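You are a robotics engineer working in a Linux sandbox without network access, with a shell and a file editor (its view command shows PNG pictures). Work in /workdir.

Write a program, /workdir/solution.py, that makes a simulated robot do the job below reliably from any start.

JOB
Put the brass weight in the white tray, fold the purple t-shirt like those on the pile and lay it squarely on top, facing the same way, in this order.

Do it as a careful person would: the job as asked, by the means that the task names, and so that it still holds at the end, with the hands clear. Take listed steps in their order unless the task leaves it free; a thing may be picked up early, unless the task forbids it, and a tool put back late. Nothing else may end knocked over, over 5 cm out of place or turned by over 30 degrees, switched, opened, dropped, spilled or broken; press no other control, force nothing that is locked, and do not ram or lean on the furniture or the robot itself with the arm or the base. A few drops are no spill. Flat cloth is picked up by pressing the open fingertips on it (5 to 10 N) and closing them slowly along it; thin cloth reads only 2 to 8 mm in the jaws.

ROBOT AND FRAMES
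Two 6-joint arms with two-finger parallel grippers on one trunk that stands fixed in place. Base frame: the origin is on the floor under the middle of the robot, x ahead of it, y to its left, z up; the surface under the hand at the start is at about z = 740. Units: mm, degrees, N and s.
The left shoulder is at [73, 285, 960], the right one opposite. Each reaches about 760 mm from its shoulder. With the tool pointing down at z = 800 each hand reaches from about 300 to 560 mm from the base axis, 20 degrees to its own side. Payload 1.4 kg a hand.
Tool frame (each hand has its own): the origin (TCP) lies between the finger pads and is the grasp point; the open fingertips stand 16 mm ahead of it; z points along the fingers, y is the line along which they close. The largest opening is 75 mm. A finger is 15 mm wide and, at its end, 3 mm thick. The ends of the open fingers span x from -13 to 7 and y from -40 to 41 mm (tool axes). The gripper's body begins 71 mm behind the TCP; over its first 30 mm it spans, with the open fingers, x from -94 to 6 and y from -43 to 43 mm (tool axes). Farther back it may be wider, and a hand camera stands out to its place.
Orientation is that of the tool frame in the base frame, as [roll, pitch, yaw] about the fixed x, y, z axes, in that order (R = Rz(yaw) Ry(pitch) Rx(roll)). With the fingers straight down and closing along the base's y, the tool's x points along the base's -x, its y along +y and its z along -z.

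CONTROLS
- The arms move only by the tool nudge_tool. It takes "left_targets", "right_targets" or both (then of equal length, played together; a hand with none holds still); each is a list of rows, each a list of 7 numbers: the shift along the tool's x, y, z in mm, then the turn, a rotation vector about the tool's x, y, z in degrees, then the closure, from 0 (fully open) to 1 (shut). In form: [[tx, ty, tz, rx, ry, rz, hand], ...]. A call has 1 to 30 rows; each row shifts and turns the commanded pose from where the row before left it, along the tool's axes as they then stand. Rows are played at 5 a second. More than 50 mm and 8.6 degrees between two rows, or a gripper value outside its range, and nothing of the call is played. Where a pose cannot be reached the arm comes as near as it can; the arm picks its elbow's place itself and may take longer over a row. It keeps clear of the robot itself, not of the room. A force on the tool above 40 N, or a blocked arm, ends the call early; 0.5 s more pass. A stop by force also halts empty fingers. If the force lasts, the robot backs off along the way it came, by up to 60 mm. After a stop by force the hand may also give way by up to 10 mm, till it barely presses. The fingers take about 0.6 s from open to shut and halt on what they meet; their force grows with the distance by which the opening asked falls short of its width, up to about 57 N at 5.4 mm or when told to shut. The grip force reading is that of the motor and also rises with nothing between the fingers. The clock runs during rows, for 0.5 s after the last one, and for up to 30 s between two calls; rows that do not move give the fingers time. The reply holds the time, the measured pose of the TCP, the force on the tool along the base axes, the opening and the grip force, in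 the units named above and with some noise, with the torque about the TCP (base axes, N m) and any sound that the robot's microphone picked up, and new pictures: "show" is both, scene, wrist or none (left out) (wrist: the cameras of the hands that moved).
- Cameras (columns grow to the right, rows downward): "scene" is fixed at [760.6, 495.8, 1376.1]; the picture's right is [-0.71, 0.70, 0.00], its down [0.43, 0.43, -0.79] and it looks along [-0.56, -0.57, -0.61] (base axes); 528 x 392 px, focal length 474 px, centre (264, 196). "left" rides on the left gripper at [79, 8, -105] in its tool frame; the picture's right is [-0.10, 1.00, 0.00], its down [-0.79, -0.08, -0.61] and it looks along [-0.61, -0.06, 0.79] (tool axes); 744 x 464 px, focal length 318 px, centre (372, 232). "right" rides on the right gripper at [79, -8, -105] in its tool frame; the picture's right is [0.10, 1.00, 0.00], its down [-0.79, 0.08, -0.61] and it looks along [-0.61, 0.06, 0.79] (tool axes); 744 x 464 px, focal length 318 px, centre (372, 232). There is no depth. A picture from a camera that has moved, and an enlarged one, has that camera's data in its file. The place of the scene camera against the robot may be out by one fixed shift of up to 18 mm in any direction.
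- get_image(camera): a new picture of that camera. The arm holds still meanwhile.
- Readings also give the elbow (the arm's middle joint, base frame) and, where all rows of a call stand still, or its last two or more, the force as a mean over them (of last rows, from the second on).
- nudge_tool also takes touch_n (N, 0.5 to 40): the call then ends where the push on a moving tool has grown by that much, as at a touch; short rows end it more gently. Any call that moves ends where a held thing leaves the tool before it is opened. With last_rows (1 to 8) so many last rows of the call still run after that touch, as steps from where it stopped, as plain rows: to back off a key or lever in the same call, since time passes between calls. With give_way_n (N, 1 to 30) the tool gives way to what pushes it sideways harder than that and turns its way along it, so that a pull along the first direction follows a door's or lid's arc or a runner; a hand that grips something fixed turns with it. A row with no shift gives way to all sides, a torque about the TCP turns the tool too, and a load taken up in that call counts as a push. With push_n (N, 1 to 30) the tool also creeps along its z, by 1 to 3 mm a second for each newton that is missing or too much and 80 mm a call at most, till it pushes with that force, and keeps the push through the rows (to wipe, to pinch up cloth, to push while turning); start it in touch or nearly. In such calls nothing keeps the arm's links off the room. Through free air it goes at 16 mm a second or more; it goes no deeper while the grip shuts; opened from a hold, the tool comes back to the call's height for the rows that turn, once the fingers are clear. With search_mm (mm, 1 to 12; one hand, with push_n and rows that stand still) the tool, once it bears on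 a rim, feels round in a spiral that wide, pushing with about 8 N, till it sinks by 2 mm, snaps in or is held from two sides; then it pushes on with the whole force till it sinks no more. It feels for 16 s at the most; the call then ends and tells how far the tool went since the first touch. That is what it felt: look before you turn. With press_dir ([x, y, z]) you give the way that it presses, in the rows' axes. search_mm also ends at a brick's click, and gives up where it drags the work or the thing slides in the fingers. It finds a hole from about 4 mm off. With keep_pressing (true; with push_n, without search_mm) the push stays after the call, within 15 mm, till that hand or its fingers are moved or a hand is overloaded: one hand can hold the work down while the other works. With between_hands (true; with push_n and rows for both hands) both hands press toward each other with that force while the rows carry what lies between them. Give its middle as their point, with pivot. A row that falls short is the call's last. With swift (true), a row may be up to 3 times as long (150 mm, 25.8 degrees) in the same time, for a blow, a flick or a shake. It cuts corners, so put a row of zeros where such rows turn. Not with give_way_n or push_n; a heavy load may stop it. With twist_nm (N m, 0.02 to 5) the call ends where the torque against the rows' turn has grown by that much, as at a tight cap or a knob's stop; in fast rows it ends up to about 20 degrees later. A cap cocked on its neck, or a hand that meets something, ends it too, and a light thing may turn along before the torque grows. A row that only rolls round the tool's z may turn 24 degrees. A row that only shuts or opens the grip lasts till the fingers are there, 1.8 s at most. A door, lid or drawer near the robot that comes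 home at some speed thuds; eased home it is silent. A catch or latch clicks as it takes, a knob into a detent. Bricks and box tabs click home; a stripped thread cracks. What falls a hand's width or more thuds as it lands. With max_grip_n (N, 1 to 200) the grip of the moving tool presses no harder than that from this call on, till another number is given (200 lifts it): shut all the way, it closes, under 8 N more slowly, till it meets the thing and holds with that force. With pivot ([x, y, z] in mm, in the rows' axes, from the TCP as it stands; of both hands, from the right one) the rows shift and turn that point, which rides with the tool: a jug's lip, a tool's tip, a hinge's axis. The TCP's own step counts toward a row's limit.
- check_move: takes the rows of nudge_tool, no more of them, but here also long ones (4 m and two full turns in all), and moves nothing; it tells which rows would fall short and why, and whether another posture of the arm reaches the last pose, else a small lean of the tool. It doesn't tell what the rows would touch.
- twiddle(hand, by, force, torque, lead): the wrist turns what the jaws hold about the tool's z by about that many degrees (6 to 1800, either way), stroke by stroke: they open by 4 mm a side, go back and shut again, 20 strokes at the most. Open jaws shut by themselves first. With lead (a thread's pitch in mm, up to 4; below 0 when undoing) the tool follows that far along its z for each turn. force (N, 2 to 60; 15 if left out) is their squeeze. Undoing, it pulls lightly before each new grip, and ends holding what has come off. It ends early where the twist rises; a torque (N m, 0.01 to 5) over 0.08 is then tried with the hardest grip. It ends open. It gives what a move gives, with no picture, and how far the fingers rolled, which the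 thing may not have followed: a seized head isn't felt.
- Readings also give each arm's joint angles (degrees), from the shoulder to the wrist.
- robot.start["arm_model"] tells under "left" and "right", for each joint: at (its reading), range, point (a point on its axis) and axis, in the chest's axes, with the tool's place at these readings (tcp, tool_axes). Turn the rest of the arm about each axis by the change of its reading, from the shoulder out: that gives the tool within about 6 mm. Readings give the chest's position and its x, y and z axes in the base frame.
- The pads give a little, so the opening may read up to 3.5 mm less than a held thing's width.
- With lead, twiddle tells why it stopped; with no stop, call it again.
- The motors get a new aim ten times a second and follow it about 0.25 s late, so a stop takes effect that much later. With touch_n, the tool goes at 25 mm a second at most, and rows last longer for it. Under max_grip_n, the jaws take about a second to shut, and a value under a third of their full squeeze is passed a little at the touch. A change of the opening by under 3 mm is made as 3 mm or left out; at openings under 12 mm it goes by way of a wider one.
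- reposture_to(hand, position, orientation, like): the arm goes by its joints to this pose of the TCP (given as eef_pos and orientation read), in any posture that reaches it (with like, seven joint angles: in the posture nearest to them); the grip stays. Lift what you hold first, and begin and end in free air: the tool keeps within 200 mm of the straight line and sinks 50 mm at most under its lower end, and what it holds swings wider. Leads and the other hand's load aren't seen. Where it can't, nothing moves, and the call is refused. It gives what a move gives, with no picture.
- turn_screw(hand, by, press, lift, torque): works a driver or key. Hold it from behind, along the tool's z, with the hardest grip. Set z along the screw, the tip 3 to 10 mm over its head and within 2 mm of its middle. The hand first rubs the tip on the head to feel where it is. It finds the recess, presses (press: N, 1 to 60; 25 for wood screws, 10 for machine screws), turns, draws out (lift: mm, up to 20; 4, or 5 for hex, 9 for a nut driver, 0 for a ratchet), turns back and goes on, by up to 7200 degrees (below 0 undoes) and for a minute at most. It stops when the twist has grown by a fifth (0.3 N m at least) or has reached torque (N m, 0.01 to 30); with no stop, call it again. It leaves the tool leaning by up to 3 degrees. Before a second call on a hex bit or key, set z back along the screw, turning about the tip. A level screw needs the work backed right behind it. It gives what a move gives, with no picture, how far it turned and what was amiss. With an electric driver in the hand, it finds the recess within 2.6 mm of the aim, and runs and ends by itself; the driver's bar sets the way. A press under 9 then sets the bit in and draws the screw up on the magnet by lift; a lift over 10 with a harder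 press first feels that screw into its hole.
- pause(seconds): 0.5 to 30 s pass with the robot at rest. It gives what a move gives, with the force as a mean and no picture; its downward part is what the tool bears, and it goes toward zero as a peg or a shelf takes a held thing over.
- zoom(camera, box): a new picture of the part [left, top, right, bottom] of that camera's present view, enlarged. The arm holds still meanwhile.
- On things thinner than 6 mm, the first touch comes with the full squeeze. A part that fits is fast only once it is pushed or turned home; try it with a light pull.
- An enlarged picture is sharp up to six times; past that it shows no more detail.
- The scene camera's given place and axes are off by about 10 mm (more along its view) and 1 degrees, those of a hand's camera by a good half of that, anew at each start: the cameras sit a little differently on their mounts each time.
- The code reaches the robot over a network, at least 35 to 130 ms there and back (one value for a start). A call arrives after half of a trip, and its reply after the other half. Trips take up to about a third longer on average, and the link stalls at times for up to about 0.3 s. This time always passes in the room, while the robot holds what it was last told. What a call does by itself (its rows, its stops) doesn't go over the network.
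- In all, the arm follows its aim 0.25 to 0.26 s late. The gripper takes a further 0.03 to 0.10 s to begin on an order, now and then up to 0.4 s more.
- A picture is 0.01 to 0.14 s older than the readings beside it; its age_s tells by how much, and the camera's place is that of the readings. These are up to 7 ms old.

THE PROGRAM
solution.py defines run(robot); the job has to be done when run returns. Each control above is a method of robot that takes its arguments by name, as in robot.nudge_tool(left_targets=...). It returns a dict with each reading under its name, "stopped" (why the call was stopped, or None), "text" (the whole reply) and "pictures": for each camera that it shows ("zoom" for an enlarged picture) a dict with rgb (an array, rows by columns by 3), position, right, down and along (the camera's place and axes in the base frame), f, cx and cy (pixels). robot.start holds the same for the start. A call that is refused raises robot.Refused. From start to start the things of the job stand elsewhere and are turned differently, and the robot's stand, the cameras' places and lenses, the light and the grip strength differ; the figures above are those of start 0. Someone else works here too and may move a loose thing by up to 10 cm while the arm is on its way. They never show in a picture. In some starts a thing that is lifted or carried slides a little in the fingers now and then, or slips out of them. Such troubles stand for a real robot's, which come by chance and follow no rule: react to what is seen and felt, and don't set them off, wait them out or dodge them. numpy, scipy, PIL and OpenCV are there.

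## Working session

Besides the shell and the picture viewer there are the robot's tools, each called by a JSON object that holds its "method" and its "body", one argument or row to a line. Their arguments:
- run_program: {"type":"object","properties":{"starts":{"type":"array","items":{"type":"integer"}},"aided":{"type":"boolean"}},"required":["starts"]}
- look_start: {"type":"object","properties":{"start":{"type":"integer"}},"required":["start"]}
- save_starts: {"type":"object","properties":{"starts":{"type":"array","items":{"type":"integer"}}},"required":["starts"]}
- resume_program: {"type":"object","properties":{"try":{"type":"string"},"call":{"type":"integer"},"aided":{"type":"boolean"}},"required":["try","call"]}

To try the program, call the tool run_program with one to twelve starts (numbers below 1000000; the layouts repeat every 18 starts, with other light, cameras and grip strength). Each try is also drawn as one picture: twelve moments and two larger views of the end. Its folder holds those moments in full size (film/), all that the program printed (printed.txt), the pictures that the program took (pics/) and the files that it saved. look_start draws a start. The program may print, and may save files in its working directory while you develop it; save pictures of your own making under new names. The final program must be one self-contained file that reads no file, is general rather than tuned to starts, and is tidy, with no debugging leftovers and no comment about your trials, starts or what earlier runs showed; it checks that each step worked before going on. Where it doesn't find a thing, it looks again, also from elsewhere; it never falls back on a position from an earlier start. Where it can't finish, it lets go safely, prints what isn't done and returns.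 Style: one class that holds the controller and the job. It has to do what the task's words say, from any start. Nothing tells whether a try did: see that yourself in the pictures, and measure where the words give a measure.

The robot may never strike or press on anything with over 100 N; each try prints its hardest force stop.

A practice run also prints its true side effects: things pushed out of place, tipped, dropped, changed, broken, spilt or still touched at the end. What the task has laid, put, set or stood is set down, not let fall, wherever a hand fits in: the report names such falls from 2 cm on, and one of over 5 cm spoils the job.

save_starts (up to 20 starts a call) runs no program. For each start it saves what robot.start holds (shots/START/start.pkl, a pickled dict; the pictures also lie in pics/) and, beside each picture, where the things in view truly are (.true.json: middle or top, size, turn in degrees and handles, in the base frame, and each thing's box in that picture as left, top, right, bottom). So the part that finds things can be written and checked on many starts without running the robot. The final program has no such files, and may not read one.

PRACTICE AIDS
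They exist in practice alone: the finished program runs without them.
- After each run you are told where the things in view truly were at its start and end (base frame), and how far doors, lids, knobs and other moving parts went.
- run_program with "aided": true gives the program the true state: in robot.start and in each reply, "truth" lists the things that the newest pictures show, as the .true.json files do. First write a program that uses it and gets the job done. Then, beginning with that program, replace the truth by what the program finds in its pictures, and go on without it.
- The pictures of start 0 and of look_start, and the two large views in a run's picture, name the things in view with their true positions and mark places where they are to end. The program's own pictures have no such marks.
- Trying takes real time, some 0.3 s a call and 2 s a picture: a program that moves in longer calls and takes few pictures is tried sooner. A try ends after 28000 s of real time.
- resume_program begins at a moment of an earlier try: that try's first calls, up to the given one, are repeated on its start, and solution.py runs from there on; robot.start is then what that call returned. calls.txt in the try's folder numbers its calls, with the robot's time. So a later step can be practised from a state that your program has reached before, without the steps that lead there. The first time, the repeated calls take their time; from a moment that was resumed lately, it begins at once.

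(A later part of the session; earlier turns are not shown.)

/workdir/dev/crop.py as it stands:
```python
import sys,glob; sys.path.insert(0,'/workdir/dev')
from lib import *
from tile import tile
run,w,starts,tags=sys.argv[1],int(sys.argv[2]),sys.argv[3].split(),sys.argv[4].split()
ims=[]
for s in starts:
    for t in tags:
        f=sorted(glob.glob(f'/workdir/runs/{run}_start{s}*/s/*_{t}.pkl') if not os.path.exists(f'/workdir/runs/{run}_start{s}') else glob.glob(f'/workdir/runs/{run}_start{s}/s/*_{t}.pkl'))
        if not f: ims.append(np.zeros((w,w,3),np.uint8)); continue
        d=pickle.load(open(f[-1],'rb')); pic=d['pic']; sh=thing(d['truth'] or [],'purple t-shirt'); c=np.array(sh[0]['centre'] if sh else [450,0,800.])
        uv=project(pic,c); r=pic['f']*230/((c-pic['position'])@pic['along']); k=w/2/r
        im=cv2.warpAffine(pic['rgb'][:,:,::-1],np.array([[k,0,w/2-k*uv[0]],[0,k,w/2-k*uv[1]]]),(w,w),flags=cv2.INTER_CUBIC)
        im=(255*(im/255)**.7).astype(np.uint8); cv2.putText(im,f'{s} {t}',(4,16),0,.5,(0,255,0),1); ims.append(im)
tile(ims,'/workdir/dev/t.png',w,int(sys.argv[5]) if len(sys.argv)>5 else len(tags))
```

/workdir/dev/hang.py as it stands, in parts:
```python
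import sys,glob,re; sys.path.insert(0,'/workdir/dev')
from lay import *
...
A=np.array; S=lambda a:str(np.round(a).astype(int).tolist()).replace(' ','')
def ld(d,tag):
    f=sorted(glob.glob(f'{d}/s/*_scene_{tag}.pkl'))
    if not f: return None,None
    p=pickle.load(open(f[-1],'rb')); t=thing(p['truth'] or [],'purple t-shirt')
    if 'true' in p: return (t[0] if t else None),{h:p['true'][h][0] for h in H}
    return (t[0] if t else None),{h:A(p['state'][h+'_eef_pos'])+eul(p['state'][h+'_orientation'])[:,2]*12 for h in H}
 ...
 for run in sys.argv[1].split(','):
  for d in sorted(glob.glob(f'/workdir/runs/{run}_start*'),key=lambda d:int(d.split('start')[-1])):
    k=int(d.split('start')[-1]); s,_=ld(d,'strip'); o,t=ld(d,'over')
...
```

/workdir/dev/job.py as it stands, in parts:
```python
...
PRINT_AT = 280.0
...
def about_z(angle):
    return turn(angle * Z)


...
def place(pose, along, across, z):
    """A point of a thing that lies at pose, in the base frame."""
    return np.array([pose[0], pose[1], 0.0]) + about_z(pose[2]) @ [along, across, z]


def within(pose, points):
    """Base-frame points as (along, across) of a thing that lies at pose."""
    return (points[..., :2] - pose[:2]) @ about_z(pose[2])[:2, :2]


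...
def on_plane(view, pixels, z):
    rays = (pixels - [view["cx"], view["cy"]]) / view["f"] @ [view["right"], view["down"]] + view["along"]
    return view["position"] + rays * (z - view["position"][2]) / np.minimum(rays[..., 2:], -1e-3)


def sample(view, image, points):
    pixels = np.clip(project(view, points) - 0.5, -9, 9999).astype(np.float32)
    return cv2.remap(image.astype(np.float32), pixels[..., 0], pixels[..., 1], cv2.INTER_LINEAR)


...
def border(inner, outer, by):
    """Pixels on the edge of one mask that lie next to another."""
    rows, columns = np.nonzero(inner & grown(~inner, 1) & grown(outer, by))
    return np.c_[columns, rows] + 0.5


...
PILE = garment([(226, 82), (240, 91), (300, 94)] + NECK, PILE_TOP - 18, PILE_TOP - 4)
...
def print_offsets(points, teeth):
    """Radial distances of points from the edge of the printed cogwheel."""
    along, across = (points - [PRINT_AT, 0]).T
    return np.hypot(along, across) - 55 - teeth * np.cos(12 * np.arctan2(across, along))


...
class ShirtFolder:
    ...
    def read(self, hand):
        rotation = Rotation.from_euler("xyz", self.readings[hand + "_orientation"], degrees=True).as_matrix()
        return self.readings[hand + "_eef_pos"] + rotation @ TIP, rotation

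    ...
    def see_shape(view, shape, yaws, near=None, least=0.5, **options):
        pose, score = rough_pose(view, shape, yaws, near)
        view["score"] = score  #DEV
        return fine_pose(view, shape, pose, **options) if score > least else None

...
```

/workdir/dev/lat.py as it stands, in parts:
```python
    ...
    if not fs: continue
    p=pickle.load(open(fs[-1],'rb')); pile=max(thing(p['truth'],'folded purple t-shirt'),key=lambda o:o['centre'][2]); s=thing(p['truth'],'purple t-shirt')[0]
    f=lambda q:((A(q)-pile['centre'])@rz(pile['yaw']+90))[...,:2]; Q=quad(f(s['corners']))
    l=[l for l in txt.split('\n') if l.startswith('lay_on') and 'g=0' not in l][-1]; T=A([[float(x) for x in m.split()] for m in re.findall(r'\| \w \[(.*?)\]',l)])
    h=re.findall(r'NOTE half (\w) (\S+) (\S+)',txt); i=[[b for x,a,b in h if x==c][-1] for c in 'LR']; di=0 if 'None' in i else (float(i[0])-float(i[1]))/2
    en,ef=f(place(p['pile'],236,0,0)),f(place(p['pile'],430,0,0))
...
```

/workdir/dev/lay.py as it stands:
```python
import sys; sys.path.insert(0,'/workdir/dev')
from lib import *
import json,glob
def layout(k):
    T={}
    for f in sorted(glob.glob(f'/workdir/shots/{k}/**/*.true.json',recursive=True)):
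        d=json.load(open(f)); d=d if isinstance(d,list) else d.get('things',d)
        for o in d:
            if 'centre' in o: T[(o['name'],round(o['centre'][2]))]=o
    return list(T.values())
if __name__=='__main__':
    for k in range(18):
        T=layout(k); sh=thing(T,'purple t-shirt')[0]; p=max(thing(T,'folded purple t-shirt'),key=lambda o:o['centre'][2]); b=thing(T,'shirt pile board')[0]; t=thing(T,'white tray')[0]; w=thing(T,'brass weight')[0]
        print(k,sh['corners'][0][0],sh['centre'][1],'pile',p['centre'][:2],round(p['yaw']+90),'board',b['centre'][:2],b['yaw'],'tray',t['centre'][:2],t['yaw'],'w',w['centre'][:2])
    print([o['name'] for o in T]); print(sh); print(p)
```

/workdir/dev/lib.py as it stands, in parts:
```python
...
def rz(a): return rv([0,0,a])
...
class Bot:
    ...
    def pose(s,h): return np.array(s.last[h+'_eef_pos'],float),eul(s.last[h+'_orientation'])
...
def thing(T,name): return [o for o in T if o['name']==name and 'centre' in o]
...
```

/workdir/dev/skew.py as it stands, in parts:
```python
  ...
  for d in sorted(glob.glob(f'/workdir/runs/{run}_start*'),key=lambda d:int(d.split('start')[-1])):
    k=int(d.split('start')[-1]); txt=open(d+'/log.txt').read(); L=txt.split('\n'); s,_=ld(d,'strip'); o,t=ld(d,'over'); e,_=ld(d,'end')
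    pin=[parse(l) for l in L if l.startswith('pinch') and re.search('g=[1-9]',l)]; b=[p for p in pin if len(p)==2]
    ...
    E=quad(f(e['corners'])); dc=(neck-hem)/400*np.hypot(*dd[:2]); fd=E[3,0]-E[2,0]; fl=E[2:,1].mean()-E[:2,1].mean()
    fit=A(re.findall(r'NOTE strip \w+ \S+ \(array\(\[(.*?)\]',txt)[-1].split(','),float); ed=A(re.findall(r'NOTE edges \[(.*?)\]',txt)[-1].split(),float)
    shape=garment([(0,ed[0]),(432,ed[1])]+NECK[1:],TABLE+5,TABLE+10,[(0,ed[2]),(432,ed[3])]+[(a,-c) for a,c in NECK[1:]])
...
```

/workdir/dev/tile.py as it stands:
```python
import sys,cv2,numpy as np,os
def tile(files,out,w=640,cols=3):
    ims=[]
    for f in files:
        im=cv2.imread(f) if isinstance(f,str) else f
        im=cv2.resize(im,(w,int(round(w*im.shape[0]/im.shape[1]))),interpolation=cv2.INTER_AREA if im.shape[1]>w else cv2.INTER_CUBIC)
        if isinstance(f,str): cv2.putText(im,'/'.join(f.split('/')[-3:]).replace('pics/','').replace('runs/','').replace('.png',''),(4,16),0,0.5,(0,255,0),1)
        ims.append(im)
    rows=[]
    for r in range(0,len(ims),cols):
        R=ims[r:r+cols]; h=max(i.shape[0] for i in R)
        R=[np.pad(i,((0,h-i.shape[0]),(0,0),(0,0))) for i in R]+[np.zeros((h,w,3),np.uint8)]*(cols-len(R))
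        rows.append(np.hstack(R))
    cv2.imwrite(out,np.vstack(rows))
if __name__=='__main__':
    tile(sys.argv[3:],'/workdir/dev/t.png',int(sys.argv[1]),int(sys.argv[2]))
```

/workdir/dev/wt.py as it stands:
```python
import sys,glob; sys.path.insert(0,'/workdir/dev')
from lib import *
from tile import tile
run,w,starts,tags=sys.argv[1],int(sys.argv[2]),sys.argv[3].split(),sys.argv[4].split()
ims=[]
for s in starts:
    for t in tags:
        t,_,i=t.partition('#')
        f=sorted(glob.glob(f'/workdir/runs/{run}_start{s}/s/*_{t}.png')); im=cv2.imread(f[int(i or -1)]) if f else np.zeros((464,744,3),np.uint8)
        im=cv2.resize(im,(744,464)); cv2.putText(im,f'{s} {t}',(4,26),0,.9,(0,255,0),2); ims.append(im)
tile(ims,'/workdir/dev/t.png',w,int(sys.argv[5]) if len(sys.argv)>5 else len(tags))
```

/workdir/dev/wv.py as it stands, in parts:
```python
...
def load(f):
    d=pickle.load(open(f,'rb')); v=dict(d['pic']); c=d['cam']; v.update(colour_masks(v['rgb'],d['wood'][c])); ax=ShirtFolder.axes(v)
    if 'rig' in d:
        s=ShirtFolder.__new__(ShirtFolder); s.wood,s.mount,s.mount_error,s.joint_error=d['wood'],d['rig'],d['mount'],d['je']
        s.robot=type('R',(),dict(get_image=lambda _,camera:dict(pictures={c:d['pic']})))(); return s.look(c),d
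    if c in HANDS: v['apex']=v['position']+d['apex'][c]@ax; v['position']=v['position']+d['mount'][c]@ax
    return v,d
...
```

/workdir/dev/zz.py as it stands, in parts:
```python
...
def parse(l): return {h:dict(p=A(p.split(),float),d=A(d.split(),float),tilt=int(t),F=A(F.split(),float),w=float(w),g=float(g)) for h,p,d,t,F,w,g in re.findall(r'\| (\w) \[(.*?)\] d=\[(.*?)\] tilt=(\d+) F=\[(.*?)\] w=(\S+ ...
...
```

```bash
cd /workdir; cat > dev/rl.py <<'E'
import sys,glob,re; sys.path.insert(0,'/workdir/dev')
from hang import *
def quad(C):
    C=A(C,float); C=C[np.argsort(C[:,0])]; return np.r_[C[:2][np.argsort(-C[:2,1])],C[2:][np.argsort(-C[2:,1])]]
for run in sys.argv[1].split(','):
  for d in sorted(glob.glob(f'/workdir/runs/{run}_start*'),key=lambda d:int(d.split('start')[-1])):
    k=int(d.split('start')[-1]); txt=open(d+'/log.txt').read(); s,_=ld(d,'strip')
    if not s: print(k,txt[-200:]); continue
    Q=quad(s['corners']); dd=Q[2]+Q[3]-Q[0]-Q[1]; yaw=np.degrees(np.arctan2(dd[1],dd[0])); g=lambda p:((A(p)-s['neck'])@rz(yaw))[...,:2]
    e=A(re.findall(r'NOTE edges \[(.*?)\]',txt)[-1].split(),float); h=re.findall(r'NOTE half (\w) (\S+) (\S+)',txt)
    my=float(re.findall(r'NOTE strip \w+ \S+ \(array\(\[(.*?)\]',txt)[-1].split(',')[2])
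    print(run,k,txt.split('\n')[0].replace("'",'').replace(' ',''),f"yaw {yaw:.1f}/{my:.1f} hem {S(g(Q)[:2,1])} sh {S(g(Q)[2:,1])} own {S(g(s['own_corners'])[:2,1])} W {(e[0]+e[1]-e[2]-e[3])/2:.0f}",*[[a+'/'+b for x,a,b in h if x==c][-1] for c in 'LR' if h],'skew',re.findall(r'NOTE skew (.*)',txt)[-1],'blind'*('blind' in txt),re.findall('ENDED.{5,20}|EXC',txt) or '')
    for fo,fl in zip(sorted(glob.glob(d+'/s/*_over.pkl')),sorted(glob.glob(d+'/s/*_landed.pkl'))):
        po,p=pickle.load(open(fo,'rb')),pickle.load(open(fl,'rb')); o=thing(po['truth'],'purple t-shirt')[0]; s=thing(p['truth'],'purple t-shirt')[0]
        pile=max(thing(p['truth'],'folded purple t-shirt')+thing(layout(k%18),'folded purple t-shirt'),key=lambda o:round(o['centre'][2],-1))
        f=lambda p:((A(p)-pile['centre'])@rz(pile['yaw']+90))[...,:2]; Q=quad(f(s['corners']))
        print(f"    hands {S(f((po['true']['left'][0]+po['true']['right'][0])/2))} neck {S(f(o['neck']))} hem {S(f(o['own_corners'])[:2].mean(0))} -> near {S(Q[:2,1])} far {S(Q[2:])} neck {S(f(s['neck']))} hem {S(f(s['own_corners'])[:2])}")
E
python dev/rl.py 025; python dev/crop.py 025 370 "1 3 4 5 6 7 8 10 11 12 13 15" "check_pile" 4
```

```text
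025 1 {lays:3} yaw 4.5/3.4 hem [97,-89] sh [88,-80] own [39,-44] W 180 -1.4/31 -1.4/30 skew -0.6 [-0.2 -2.6]  
    hands [141,2] neck [154,19] hem [113,12] -> near [92,-87] far [[78,96],[84,-84]] neck [84,3] hem [[45,11],[45,-14]]
    hands [140,4] neck [158,1] hem [120,9] -> near [93,-88] far [[78,100],[86,-85]] neck [87,3] hem [[50,26],[59,-7]]
    hands [139,4] neck [153,0] hem [117,17] -> near [93,-87] far [[76,102],[90,-76]] neck [85,3] hem [[50,22],[61,-3]]
025 3 {lays:3} yaw -2.5/-3.0 hem [91,-81] sh [88,-78] own [25,-22] W 174 -0.1/31 -0.1/27 skew -1.8 [-6.6  6.4]  
    hands [137,-2] neck [163,16] hem [126,9] -> near [82,-86] far [[83,88],[80,-86]] neck [81,-5] hem [[24,23],[40,-9]]
    hands [135,-1] neck [162,19] hem [124,11] -> near [83,-86] far [[88,91],[81,-89]] neck [87,-8] hem [[42,20],[48,-19]]
    hands [137,-3] neck [160,3] hem [133,-4] -> near [84,-84] far [[80,99],[77,-97]] neck [86,-6] hem [[33,18],[47,-32]]
025 4 {lays:3} yaw 2.8/2.4 hem [84,-87] sh [86,-89] own [38,-22] W 178 -1.3/33 -1.3/25 skew 3.4 [-2.4 -0.1]  
    hands [142,-4] neck [177,-2] hem [130,2] -> near [94,-88] far [[81,103],[89,-80]] neck [91,-4] hem [[56,21],[38,-11]]
    hands [141,-1] neck [182,-10] hem [149,2] -> near [95,-88] far [[85,101],[87,-84]] neck [92,-5] hem [[57,29],[50,-23]]
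    hands [143,-3] neck [188,-21] hem [145,-6] -> near [92,-90] far [[82,106],[93,-82]] neck [95,-1] hem [[75,40],[57,-25]]
025 5 {lays:3} yaw 3.0/3.3 hem [105,-89] sh [87,-71] own [52,-31] W 179 5.1/27 5.1/30 skew 3.4 [10.3 -0.1]  
    hands [139,1] neck [190,-29] hem [142,-6] -> near [87,-96] far [[94,97],[101,-96]] neck [108,-17] hem [[54,48],[108,-61]]
    hands [142,0] neck [182,-28] hem [153,-19] -> near [89,-94] far [[83,114],[103,-92]] neck [108,-12] hem [[56,52],[108,-71]]
    hands [141,2] neck [183,-22] hem [147,-14] -> near [90,-97] far [[83,113],[97,-98]] neck [111,-12] hem [[57,52],[109,-74]]
025 6 {lays:3} yaw 1.7/1.9 hem [92,-87] sh [91,-86] own [33,-20] W 183 -1.3/32 -1.3/27 skew -3.8 [-3.1  0.5] blind 
    hands [140,1] neck [195,-34] hem [135,16] -> near [92,-87] far [[93,89],[79,-106]] neck [94,-26] hem [[62,56],[59,-26]]
    hands [140,3] neck [201,-39] hem [141,9] -> near [94,-84] far [[93,90],[79,-106]] neck [95,-26] hem [[62,51],[64,-25]]
    hands [140,3] neck [199,-28] hem [140,13] -> near [94,-86] far [[97,83],[81,-105]] neck [96,-25] hem [[47,42],[62,-20]]
025 7 {lays:3} yaw 3.0/2.9 hem [91,-97] sh [84,-90] own [32,-50] W 178 1.9/32 1.9/25 skew 0.6 [2.1 1.8]  
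    hands [141,3] neck [142,25] hem [118,-9] -> near [99,-80] far [[67,131],[102,-62]] neck [90,48] hem [[40,31],[72,-58]]
    hands [143,3] neck [141,37] hem [127,-12] -> near [100,-84] far [[66,130],[99,-59]] neck [91,47] hem [[48,27],[69,-53]]
    hands [143,2] neck [143,30] hem [129,-19] -> near [98,-82] far [[69,124],[96,-67]] neck [88,41] hem [[49,26],[73,-60]]
025 8 {lays:3} yaw 0.9/1.4 hem [93,-87] sh [86,-81] own [28,-28] W 176 -2.7/27 -2.7/32 skew -2.4 [-5.1 -0.2]  
    hands [137,2] neck [175,21] hem [125,7] -> near [91,-90] far [[71,97],[76,-96]] neck [80,6] hem [[44,10],[42,-21]]
    hands [137,1] neck [162,15] hem [127,4] -> near [90,-91] far [[72,95],[74,-102]] neck [80,-1] hem [[48,10],[50,-32]]
    hands [137,1] neck [153,16] hem [129,10] -> near [90,-90] far [[71,96],[68,-105]] neck [77,0] hem [[45,10],[40,-33]]
025 10 {lays:3} yaw 1.4/1.7 hem [88,-86] sh [90,-89] own [18,-27] W 182 1.5/32 1.5/29 skew -0.2 [1.8 1.2]  
    hands [142,2] neck [169,-4] hem [136,-12] -> near [99,-89] far [[79,117],[93,-90]] neck [96,4] hem [[53,24],[49,-24]]
    hands [143,1] neck [180,5] hem [142,-12] -> near [99,-89] far [[83,116],[93,-94]] neck [98,3] hem [[50,21],[54,-18]]
    hands [142,1] neck [181,2] hem [143,-12] -> near [100,-88] far [[84,117],[93,-96]] neck [100,2] hem [[53,23],[53,-26]]
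025 11 {lays:3} yaw 2.0/1.7 hem [93,-89] sh [84,-81] own [27,-30] W 182 -1.5/32 -1.5/29 skew 3.5 [ 2.5 -5.5]  
    hands [145,-2] neck [169,4] hem [133,7] -> near [87,-89] far [[89,101],[84,-92]] neck [91,-3] hem [[57,26],[40,-36]]
    hands [146,1] neck [171,1] hem [150,-3] -> near [88,-89] far [[77,118],[87,-84]] neck [91,5] hem [[73,34],[57,-27]]
    hands [147,1] neck [178,2] hem [155,-3] -> near [91,-86] far [[74,123],[89,-79]] neck [94,10] hem [[76,33],[66,-28]]
025 12 {lays:3} yaw 1.8/0.3 hem [96,-89] sh [87,-80] own [41,-38] W 174 0.5/25 0.5/29 skew -1.8 [-4.1  5.1]  
    hands [115,4] neck [152,10] hem [115,25] -> near [86,-81] far [[69,104],[87,-88]] neck [84,10] hem [[70,54],[64,-2]]
    hands [116,1] neck [148,10] hem [119,19] -> near [86,-84] far [[71,103],[90,-92]] neck [87,9] hem [[72,52],[65,-5]]
    hands [118,2] neck [157,-4] hem [131,12] -> near [86,-84] far [[73,98],[86,-98]] neck [84,9] hem [[75,46],[63,-11]]
025 13 {lays:3} yaw 2.2/2.3 hem [95,-87] sh [87,-79] own [32,-29] W 173 0.5/31 0.5/29 skew -1.1 [-1.1  2. ]  
    hands [133,2] neck [171,9] hem [116,-4] -> near [86,-78] far [[72,102],[93,-75]] neck [84,12] hem [[45,3],[46,-22]]
    hands [134,5] neck [159,12] hem [132,-12] -> near [87,-83] far [[73,106],[91,-75]] neck [86,13] hem [[37,-6],[41,-39]]
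    hands [133,4] neck [162,20] hem [130,-11] -> near [87,-79] far [[72,107],[92,-74]] neck [87,16] hem [[34,-9],[38,-35]]
025 15 {lays:3} yaw -1.6/-1.8 hem [102,-91] sh [92,-80] own [45,-34] W 181 3.6/32 3.6/27 skew 0.4 [-1.9  9.1] blind 
    hands [143,3] neck [174,-4] hem [135,-8] -> near [96,-88] far [[87,98],[85,-86]] neck [94,2] hem [[64,35],[42,-60]]
    hands [141,3] neck [172,-12] hem [138,-13] -> near [95,-87] far [[81,107],[84,-82]] neck [93,9] hem [[67,35],[60,-48]]
    hands [142,2] neck [174,-9] hem [139,-10] -> near [94,-88] far [[86,102],[84,-94]] neck [96,3] hem [[67,31],[60,-47]]
```

View /workdir/dev/t.png

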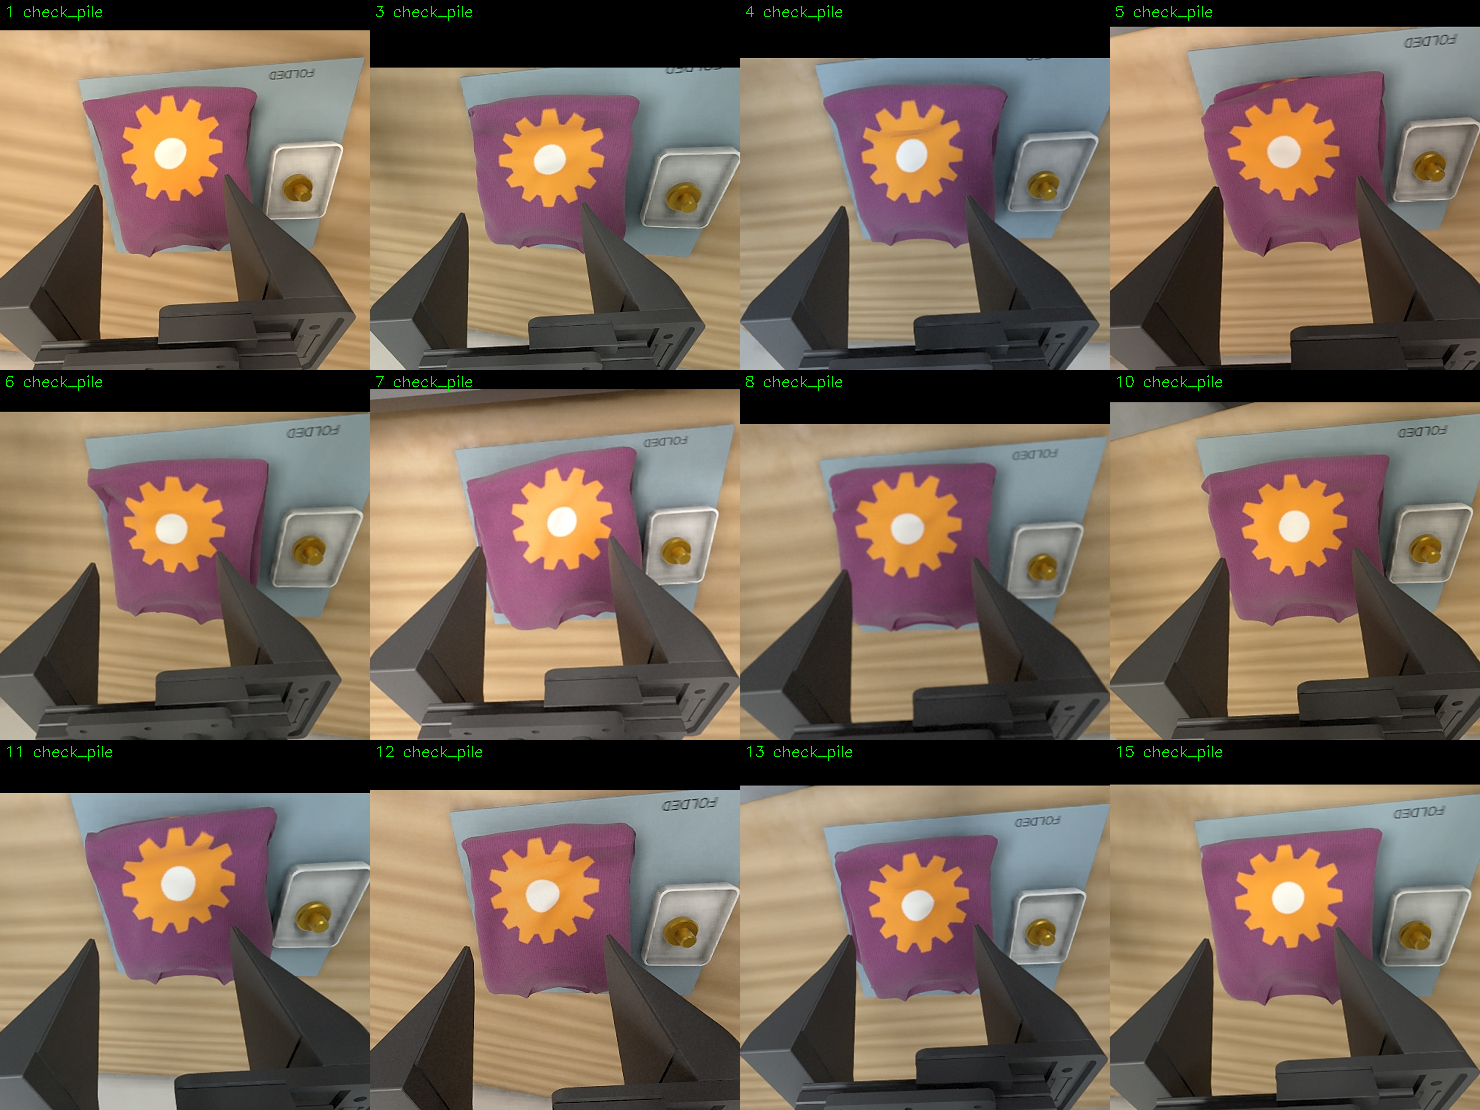

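```bash
cd /workdir; cat > /tmp/a.py <<'E'
import sys,glob,re; sys.path.insert(0,'/workdir/dev')
from zz import *
for run in ('024','025'):
  for d in sorted(glob.glob(f'/workdir/runs/{run}_start*'),key=lambda d:int(d.split('start')[-1])):
    k=int(d.split('start')[-1]); txt=open(d+'/log.txt').read(); s,_=ld(d,'strip'); c,tc=ld(d,'closed')
    if not s: continue
    L=txt.split('\n'); i=max(j for j,l in enumerate(L) if l.startswith('pinch')); cl=parse(L[i]); pr={}
    for l in L[:i]:
        if l.startswith('press'): pr.update(parse(l))
    up=parse([l for l in L if l.startswith('lay_on')][0])
    Q=quad(s['corners']); dd=Q[2]+Q[3]-Q[0]-Q[1]; yaw=np.degrees(np.arctan2(dd[1],dd[0])); g=lambda p:((A(p)-s['neck'])@rz(yaw))[...,:2]
    p=pickle.load(open(sorted(glob.glob(d+'/s/*_landed.pkl'))[0],'rb')); e=thing(p['truth'],'purple t-shirt')[0]
    pile=max(thing(layout(k%18),'folded purple t-shirt'),key=lambda o:o['centre'][2]); f=lambda p:((A(p)-pile['centre'])@rz(pile['yaw']+90))[...,:2]
    top=f(e['neck'])[1]; hem=f(e['own_corners'])[:2,1].mean()-g(s['own_corners'])[:2,1].mean(); Qc=quad(c['corners'])
    print(run,f"{k:2d} top {top:4.0f} hem {hem:4.0f} | drag neck {S(g(c['neck']))} sh {S(g(Qc)[2:,0]-g(Q)[2:,0])} hem {S(g(Qc)[:2,0]-g(Q)[:2,0])} own {S((g(c['own_corners'])-g(s['own_corners']))[:,0])} dx {S([cl[h]['p'][0]-pr[h]['p'][0] for h in 'lr'])} z {S([cl[h]['p'][2] for h in 'lr'])} F {S([pr[h]['F'][2] for h in 'lr'])} w",*[f"{cl[h]['w']+cl[h]['g']/32:.1f}/{cl[h]['g']:.0f}>{up[h]['g']:.0f}" for h in 'lr'], 'hs',S((tc['left']-tc['right'])@rz(yaw)[:,0]))
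E
python /tmp/a.py; python dev/wt.py 025 372 "7 6 5 10" "left_pinch#-1 right_pinch#-1 scene_closed scene_landedZ#0" 4
```

```text
024  0 top   -4 hem    4 | drag neck [-20,1] sh [-23,-18] hem [31,36] own [30,31,-20,-17] dx [4,4] z [754,748] F [5,6] w 7.5/32>32 8.0/12>8 hs -5
024  2 top   10 hem   10 | drag neck [-21,-5] sh [-21,-22] hem [30,29] own [28,29,-18,-21] dx [3,3] z [752,752] F [5,8] w 8.6/12>11 7.6/10>8 hs 0
024  3 top  -23 hem  -13 | drag neck [-22,-12] sh [-16,-31] hem [32,34] own [32,31,-13,-29] dx [5,6] z [754,754] F [5,10] w 7.0/54>54 7.6/54>54 hs -4
024  4 top  -11 hem   -5 | drag neck [-20,-18] sh [-14,-28] hem [37,41] own [38,38,-13,-25] dx [8,8] z [755,749] F [6,6] w 7.6/32>32 8.5/12>9 hs 3
024  5 top   -0 hem   24 | drag neck [-28,-9] sh [-23,-31] hem [38,37] own [37,35,-22,-28] dx [4,0] z [758,747] F [5,4] w 8.2/18>18 9.0/14>14 hs 5
024 11 top   13 hem    8 | drag neck [-21,-2] sh [-20,-30] hem [29,31] own [30,30,-16,-20] dx [2,2] z [756,750] F [6,5] w 6.7/12>11 6.6/10>9 hs 8
024 14 top  -10 hem    4 | drag neck [-14,-18] sh [-8,-26] hem [42,31] own [44,28,-7,-20] dx [11,7] z [754,753] F [8,9] w 8.2/56>56 7.3/56>56 hs 0
024 16 top   -0 hem   10 | drag neck [-20,-16] sh [-11,-29] hem [42,35] own [39,33,-10,-27] dx [10,9] z [750,754] F [6,10] w 7.7/30>30 8.2/12>12 hs 1
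024 17 top    1 hem  -13 | drag neck [-24,-4] sh [-24,-25] hem [31,35] own [30,33,-20,-24] dx [7,5] z [750,753] F [6,10] w 7.3/15>15 8.6/18>18 hs 3
025  1 top    3 hem    1 | drag neck [-23,-2] sh [-31,-19] hem [36,41] own [34,39,-22,-16] dx [5,8] z [755,751] F [7,8] w 7.1/23>23 7.9/28>28 hs 0
025  3 top   -5 hem    6 | drag neck [-19,-14] sh [-12,-26] hem [42,41] own [36,35,-13,-25] dx [3,8] z [754,753] F [4,12] w 7.4/17>16 8.0/13>13 hs -4
025  4 top   -4 hem   -3 | drag neck [-21,-14] sh [-15,-28] hem [31,35] own [16,15,-13,-22] dx [5,6] z [754,749] F [5,7] w 6.9/11>9 7.6/26>24 hs 5
025  5 top  -17 hem  -18 | drag neck [-21,-19] sh [-17,-29] hem [47,32] own [39,33,-9,-23] dx [6,4] z [759,747] F [6,6] w 8.1/11>11 7.6/9>7 hs 5
025  6 top  -26 hem    8 | drag neck [-22,-21] sh [-9,-35] hem [31,37] own [31,33,-10,-26] dx [1,4] z [754,753] F [6,9] w 6.5/53>53 7.2/53>53 hs -5
025  7 top   48 hem   -5 | drag neck [-21,9] sh [-33,-9] hem [29,36] own [30,30,-22,-9] dx [7,4] z [757,748] F [6,7] w 8.1/28>26 6.3/8>6 hs 5
025  8 top    6 hem   -5 | drag neck [-29,-9] sh [-30,-33] hem [37,33] own [35,32,-22,-24] dx [5,4] z [752,751] F [5,8] w 9.2/14>14 7.6/57>57 hs -1
025 10 top    4 hem    5 | drag neck [-25,-4] sh [-24,-25] hem [37,30] own [32,31,-23,-23] dx [1,2] z [756,749] F [6,8] w 7.5/15>15 8.1/13>12 hs 1
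025 11 top   -3 hem   -3 | drag neck [-23,-12] sh [-25,-28] hem [31,34] own [29,32,-17,-19] dx [1,4] z [756,750] F [6,7] w 7.5/8>7 8.3/19>19 hs 3
025 12 top   10 hem   24 | drag neck [-23,0] sh [-27,-22] hem [36,42] own [37,38,-23,-20] dx [6,8] z [751,752] F [5,8] w 9.3/22>18 8.0/13>12 hs 0
025 13 top   12 hem  -11 | drag neck [-23,0] sh [-30,-26] hem [37,28] own [35,26,-22,-20] dx [5,6] z [751,751] F [6,7] w 8.1/54>54 7.3/54>54 hs -1
025 15 top    2 hem  -18 | drag neck [-27,-13] sh [-21,-35] hem [29,33] own [30,31,-18,-24] dx [0,4] z [751,752] F [5,10] w 7.5/11>11 7.8/9>7 hs 0
```

View /workdir/dev/t.png

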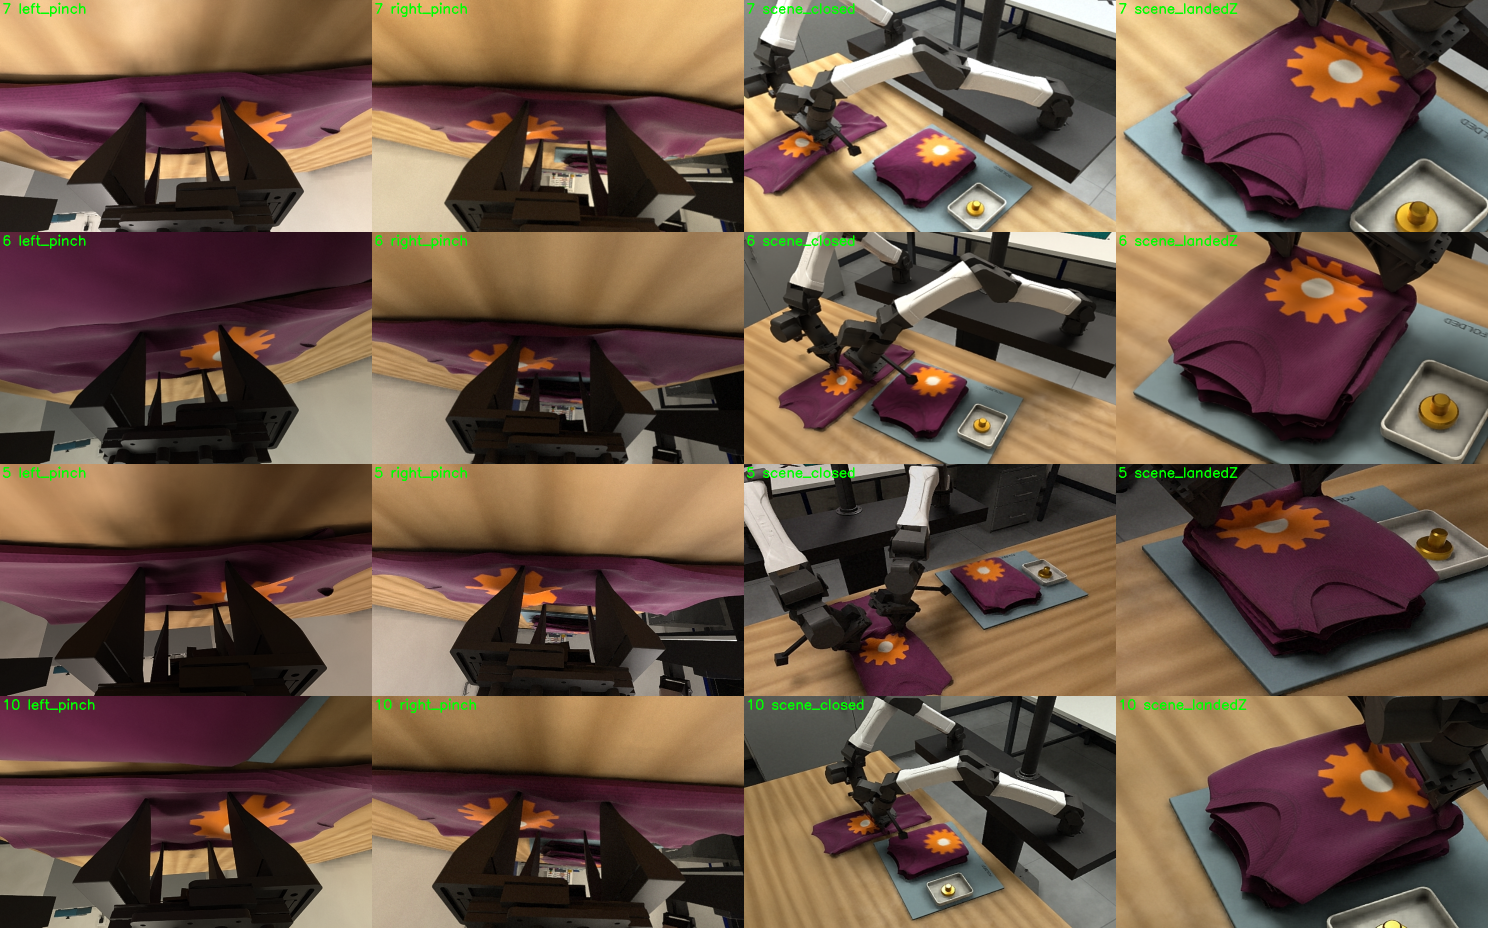

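```bash
cd /workdir; cat > dev/cog.py <<'E'
import sys; sys.path.insert(0,'/workdir/dev')
from wv import *
from lay import layout
def print_pose(view,pose,z,cut=-25):
    """pose of the shirt by its print alone"""
    points=on_plane(view,border(view['orange'],view['purple'],3),z)
    points=points[np.linalg.norm(within(pose,points)-[PRINT_AT,0],axis=1)<130]
    points=points[::len(points)//400+1]
    if len(points)<60: return None
    def local(g,p): return within(g,p)*g[3:5]+[PRINT_AT,0]
    def fit(g,p,teeth): return least_squares(lambda g:np.r_[print_offsets(local(g,p),teeth),(g[3:]-1)*60],g,loss='soft_l1',f_scale=3,x_scale=[1,1,1,.02,.02])
    g=fit(np.r_[points[:,:2].mean(0),pose[2],1,1],points,0).x
    g[2]=pose[2]
    p=points[within(g,points)[:,0]>cut]
    f=min((fit(g+[0,0,a,0,0],p,5.5) for a in(-9,0,9)),key=lambda f:f.cost); g=f.x
    g[2]=pose[2]+(g[2]-pose[2]+15)%30-15
    return g,f.cost/len(p),p
if __name__=='__main__':
  R=[];ims=[]
  for run in sys.argv[1].split(','):
   for d in sorted(glob.glob(f'/workdir/runs/{run}_start*'),key=lambda d:int(d.split('start')[-1])):
    k=int(d.split('start')[-1]); v0,d0=load(glob.glob(d+'/s/*_h2Z.pkl')[0]); P0=d0['pile']
    pl=max(thing(layout(k%18),'folded purple t-shirt'),key=lambda o:o['centre'][2]); T=np.r_[pl['centre'][:2],pl['yaw']+90]
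    r0=print_pose(v0,P0,788); out=f"{k:2d} pile "+(f"{within(T,r0[0])} {r0[0][2]-T[2]:.1f}" if r0 else '-')
    ims.append(cv2.resize(v0['rgb'][:,:,::-1],(400,300)))
    for f in sorted(glob.glob(d+'/s/*_landedZ.pkl')):
        v,dd=load(f); neck=within(T,np.array(thing(dd['truth'],'purple t-shirt')[0]['neck']))
        g,c,p=print_pose(v,P0,812); out+=f" | n {neck[1]:3.0f} th {g[2]-P0[2]:5.1f} c {c:.1f}"+(f" {(within(T,g)-within(T,r0[0])).round()}" if r0 else '')
        R.append((neck[1],g[2]-P0[2],(within(T,g)-within(T,r0[0]))[1] if r0 else 0))
    print(out)
  R=np.array(R)
  for cols in([1],[1,2]):
    M=np.c_[R[:,cols],np.ones(len(R))]; b=np.linalg.lstsq(M,R[:,0],rcond=None)[0]; print(b,(M@b-R[:,0]).std())
  tile(ims,'/workdir/dev/t.png',250,6)
E
python dev/cog.py 025
```

```text
 1 pile [ 1414.4 23702.2] 8.9 | n   3 th   2.9 c 3.5 [ -1458. -23689.] | n   3 th   3.5 c 2.6 [ -1456. -23690.] | n   3 th   4.1 c 3.2 [ -1456. -23691.]
 3 pile [-56.8  12.3] 1.3 | n  -5 th  -5.1 c 3.4 [-13.   1.] | n  -8 th  -5.4 c 3.1 [-10.   1.] | n  -5 th  -3.5 c 2.8 [-11.   1.]
 4 pile [-47.8   9.1] 1.0 | n  -4 th  -2.0 c 2.9 [-8. -4.] | n  -5 th  -2.2 c 3.1 [-8. -5.] | n  -1 th  -0.4 c 2.6 [-7. -6.]
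 5 pile [-84.8  22.2] -0.4 | n -17 th  -0.5 c 6.0 [ 2. -4.] | n -12 th  -1.0 c 4.7 [ 0. -3.] | n -12 th  -2.0 c 6.2 [ 1. -5.]
 6 pile [-67.2 -16.2] 2.6 | n -26 th  -9.3 c 4.8 [-2. -6.] | n -26 th  -8.9 c 3.6 [-0. -5.] | n -25 th  -7.2 c 3.7 [-0. -6.]
 7 pile [-62.2 -11.6] 1.0 | n  48 th  10.6 c 3.1 [-7.  9.] | n  47 th  11.3 c 2.7 [-9.  9.] | n  41 th  10.4 c 3.1 [-9.  8.]
 8 pile [-64.7   8.9] 0.6 | n   6 th   1.8 c 5.9 [-26.   0.] | n  -1 th   0.8 c 6.1 [-25.  -3.] | n   0 th  -5.9 c 8.8 [-16.   1.]
10 pile [-78.5   6.7] 1.6 | n   4 th  -1.1 c 2.8 [ 1. -4.] | n   3 th  -0.5 c 3.2 [ 3. -4.] | n   2 th  -1.3 c 2.5 [ 2. -3.]
11 pile [-56.9   2.1] -0.3 | n  -3 th  -3.9 c 7.1 [-7.  6.] | n   5 th  -4.2 c 7.1 [-6.  7.] | n  10 th  -3.5 c 8.2 [-6. 10.]
12 pile [-42.1  -5.4] 0.1 | n  10 th   6.4 c 3.7 [-8. -5.] | n   9 th   7.1 c 3.8 [-9. -4.] | n   9 th   6.1 c 4.2 [-9. -5.]
13 pile [-58.1  -4.9] 1.4 | n  12 th   5.1 c 4.7 [-12.  -2.] | n  13 th   2.8 c 6.0 [-10.   1.] | n  16 th   8.3 c 3.3 [-10.  -3.]
15 pile [-42.7   7.2] 0.2 | n   2 th  -3.7 c 5.1 [-9.  7.] | n   9 th  -2.4 c 5.9 [-11.   7.] | n   3 th  -2.2 c 4.5 [-8.  4.]
[2.5 2.6] 9.209853087679418
[2.6 0.  3.5] 8.810409403223117/workdir/dev/cog.py:17: RuntimeWarning: divide by zero encountered in scalar divide
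  return g,f.cost/len(p),p
```

View /workdir/dev/t.png

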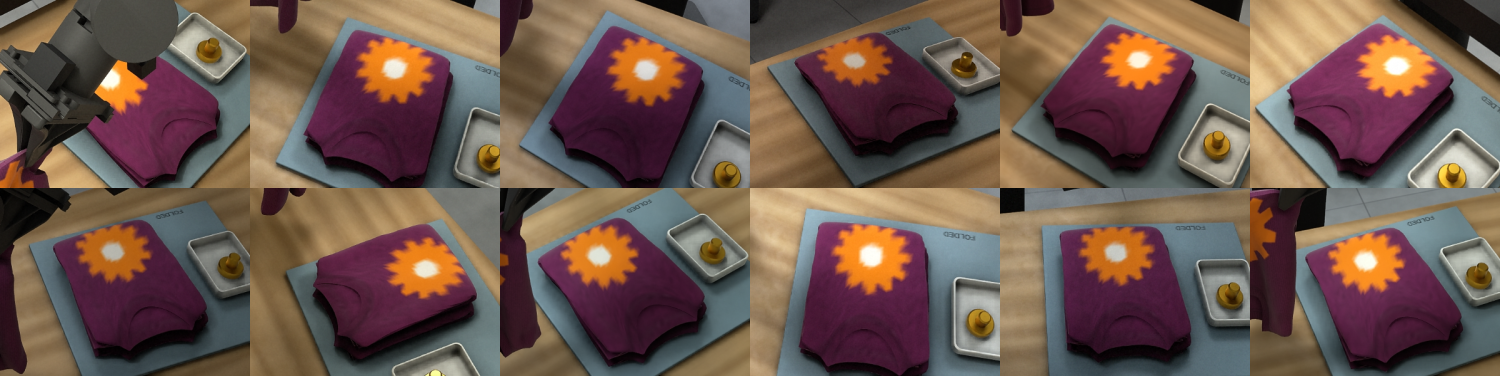

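```bash
cd /workdir; cat > /tmp/a.py <<'E'
import sys; sys.path.insert(0,'/workdir/dev')
from wv import *
ims=[]
for d in sorted(glob.glob(f'/workdir/runs/025_start*'),key=lambda d:int(d.split('start')[-1])):
    k=int(d.split('start')[-1]); v0,d0=load(glob.glob(d+'/s/*_h2Z.pkl')[0]); P0=d0['pile']
    o=[]
    for vv in (v0,load(glob.glob(d+'/s/*scene_closed.pkl')[0])[0],load(sorted(glob.glob(d+'/s/*scene_put*.pkl'))[0])[0],load(sorted(glob.glob(d+'/s/*scene_calib*.pkl'))[0])[0]):
        p=ShirtFolder.see_shape(vv,PILE,[P0[2]],P0); o.append((vv['score'],p))
    print(k,*[f"| {s:.2f} "+(f"{within(P0,place(p,400,0,0))-[400,0]} {p[2]-P0[2]:.1f}" if p is not None else '') for s,p in o])
    p=o[2][1]
    v,dd=load(sorted(glob.glob(d+'/s/*_landedZ.pkl'))[0])
    a,c=np.mgrid[500:220:-.8,140:-140:-.8]; G=np.dstack([a,c,0*a+795])@about_z(p[2]).T+[p[0],p[1],0]
    im=sample(v,v['rgb'],G); im=(255*np.clip(im/255,0,1)**.6).astype(np.uint8)[:,:,::-1].copy()
    for q in PILE['outline']: cv2.circle(im,(int((140-q[1])/.8),int((500-q[0])/.8)),2,(0,255,0),-1)
    cv2.putText(im,str(k),(4,20),0,.7,(0,255,0),2); ims.append(im)
tile(ims,'/workdir/dev/t.png',350,4)
E
python /tmp/a.py
```

```text
1 | 1.26 [21.4 13.4] 3.4 | 2.29 [21.5 11. ] 1.5 | 2.75 [21.2 11.5] 1.4 | 2.60 [21.5 11.1] 1.4
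3 | 2.43 [ 0.6 12.5] -0.1 | 2.24 [ 1.4 12.1] -0.3 | 2.66 [ 1.2 13. ] 0.0 | 2.64 [ 1.6 12.8] -0.3
4 | 2.44 [ 3.6 10.9] 1.1 | 2.44 [ 4.2 10.8] 1.2 | 2.68 [ 4.6 12.1] 1.2 | 2.68 [ 4.1 12.1] 1.2
5 | 2.37 [-34.2  31. ] 2.8 | 2.39 [-33.4  28.4] 2.4 | 2.40 [-32.8  29.9] 3.0 | 2.40 [-33.1  30.5] 2.8
6 | 2.53 [-15.8 -17.5] 1.1 | 2.12 [-15.9 -15.8] 1.6 | 2.68 [-15.2 -15.8] 1.6 | 2.65 [-15.  -15.7] 1.6
7 | 2.43 [ -8.3 -23.5] -1.1 | 2.27 [ -6.8 -16.9] 0.4 | 2.57 [ -6.5 -17. ] 0.6 | 2.41 [ -6.2 -16.1] 1.1
8 | 2.35 [-8.6 11.5] 0.7 | 2.29 [-8.  10.6] 0.8 | 2.55 [-8.3 10.9] 1.0 | 2.52 [-8.2 10.6] 0.7
10 | 2.47 [-26.   -2.5] -1.2 | 2.15 [-24.4   0.5] -0.4 | 2.64 [-24.6   0.2] -0.4 | 2.61 [-24.4  -0.7] -0.8
11 | 2.25 [-7.6  6.6] 1.7 | 2.26 [-7.3  5.2] 1.0 | 2.62 [-7.2  5.9] 1.6 | 2.61 [-7.2  5.3] 1.2
12 | 2.45 [13.5 -9.6] -0.5 | 2.42 [14.3 -8.9] -0.5 | 2.46 [13.5 -8.9] -0.4 | 2.42 [14.1 -9.5] -0.2
13 | 2.37 [-2.1 -6.7] -0.2 | 2.53 [-1.5 -6.1] 0.0 | 2.55 [-1.2 -7.7] -0.1 | 2.54 [-1.  -7.9] 0.1
15 | 1.85 [12.4  7.4] 0.2 | 1.95 [14.1  7.3] 0.8 | 2.43 [13.   7.3] 0.4 | 2.42 [13.   7.2] 0.0
```

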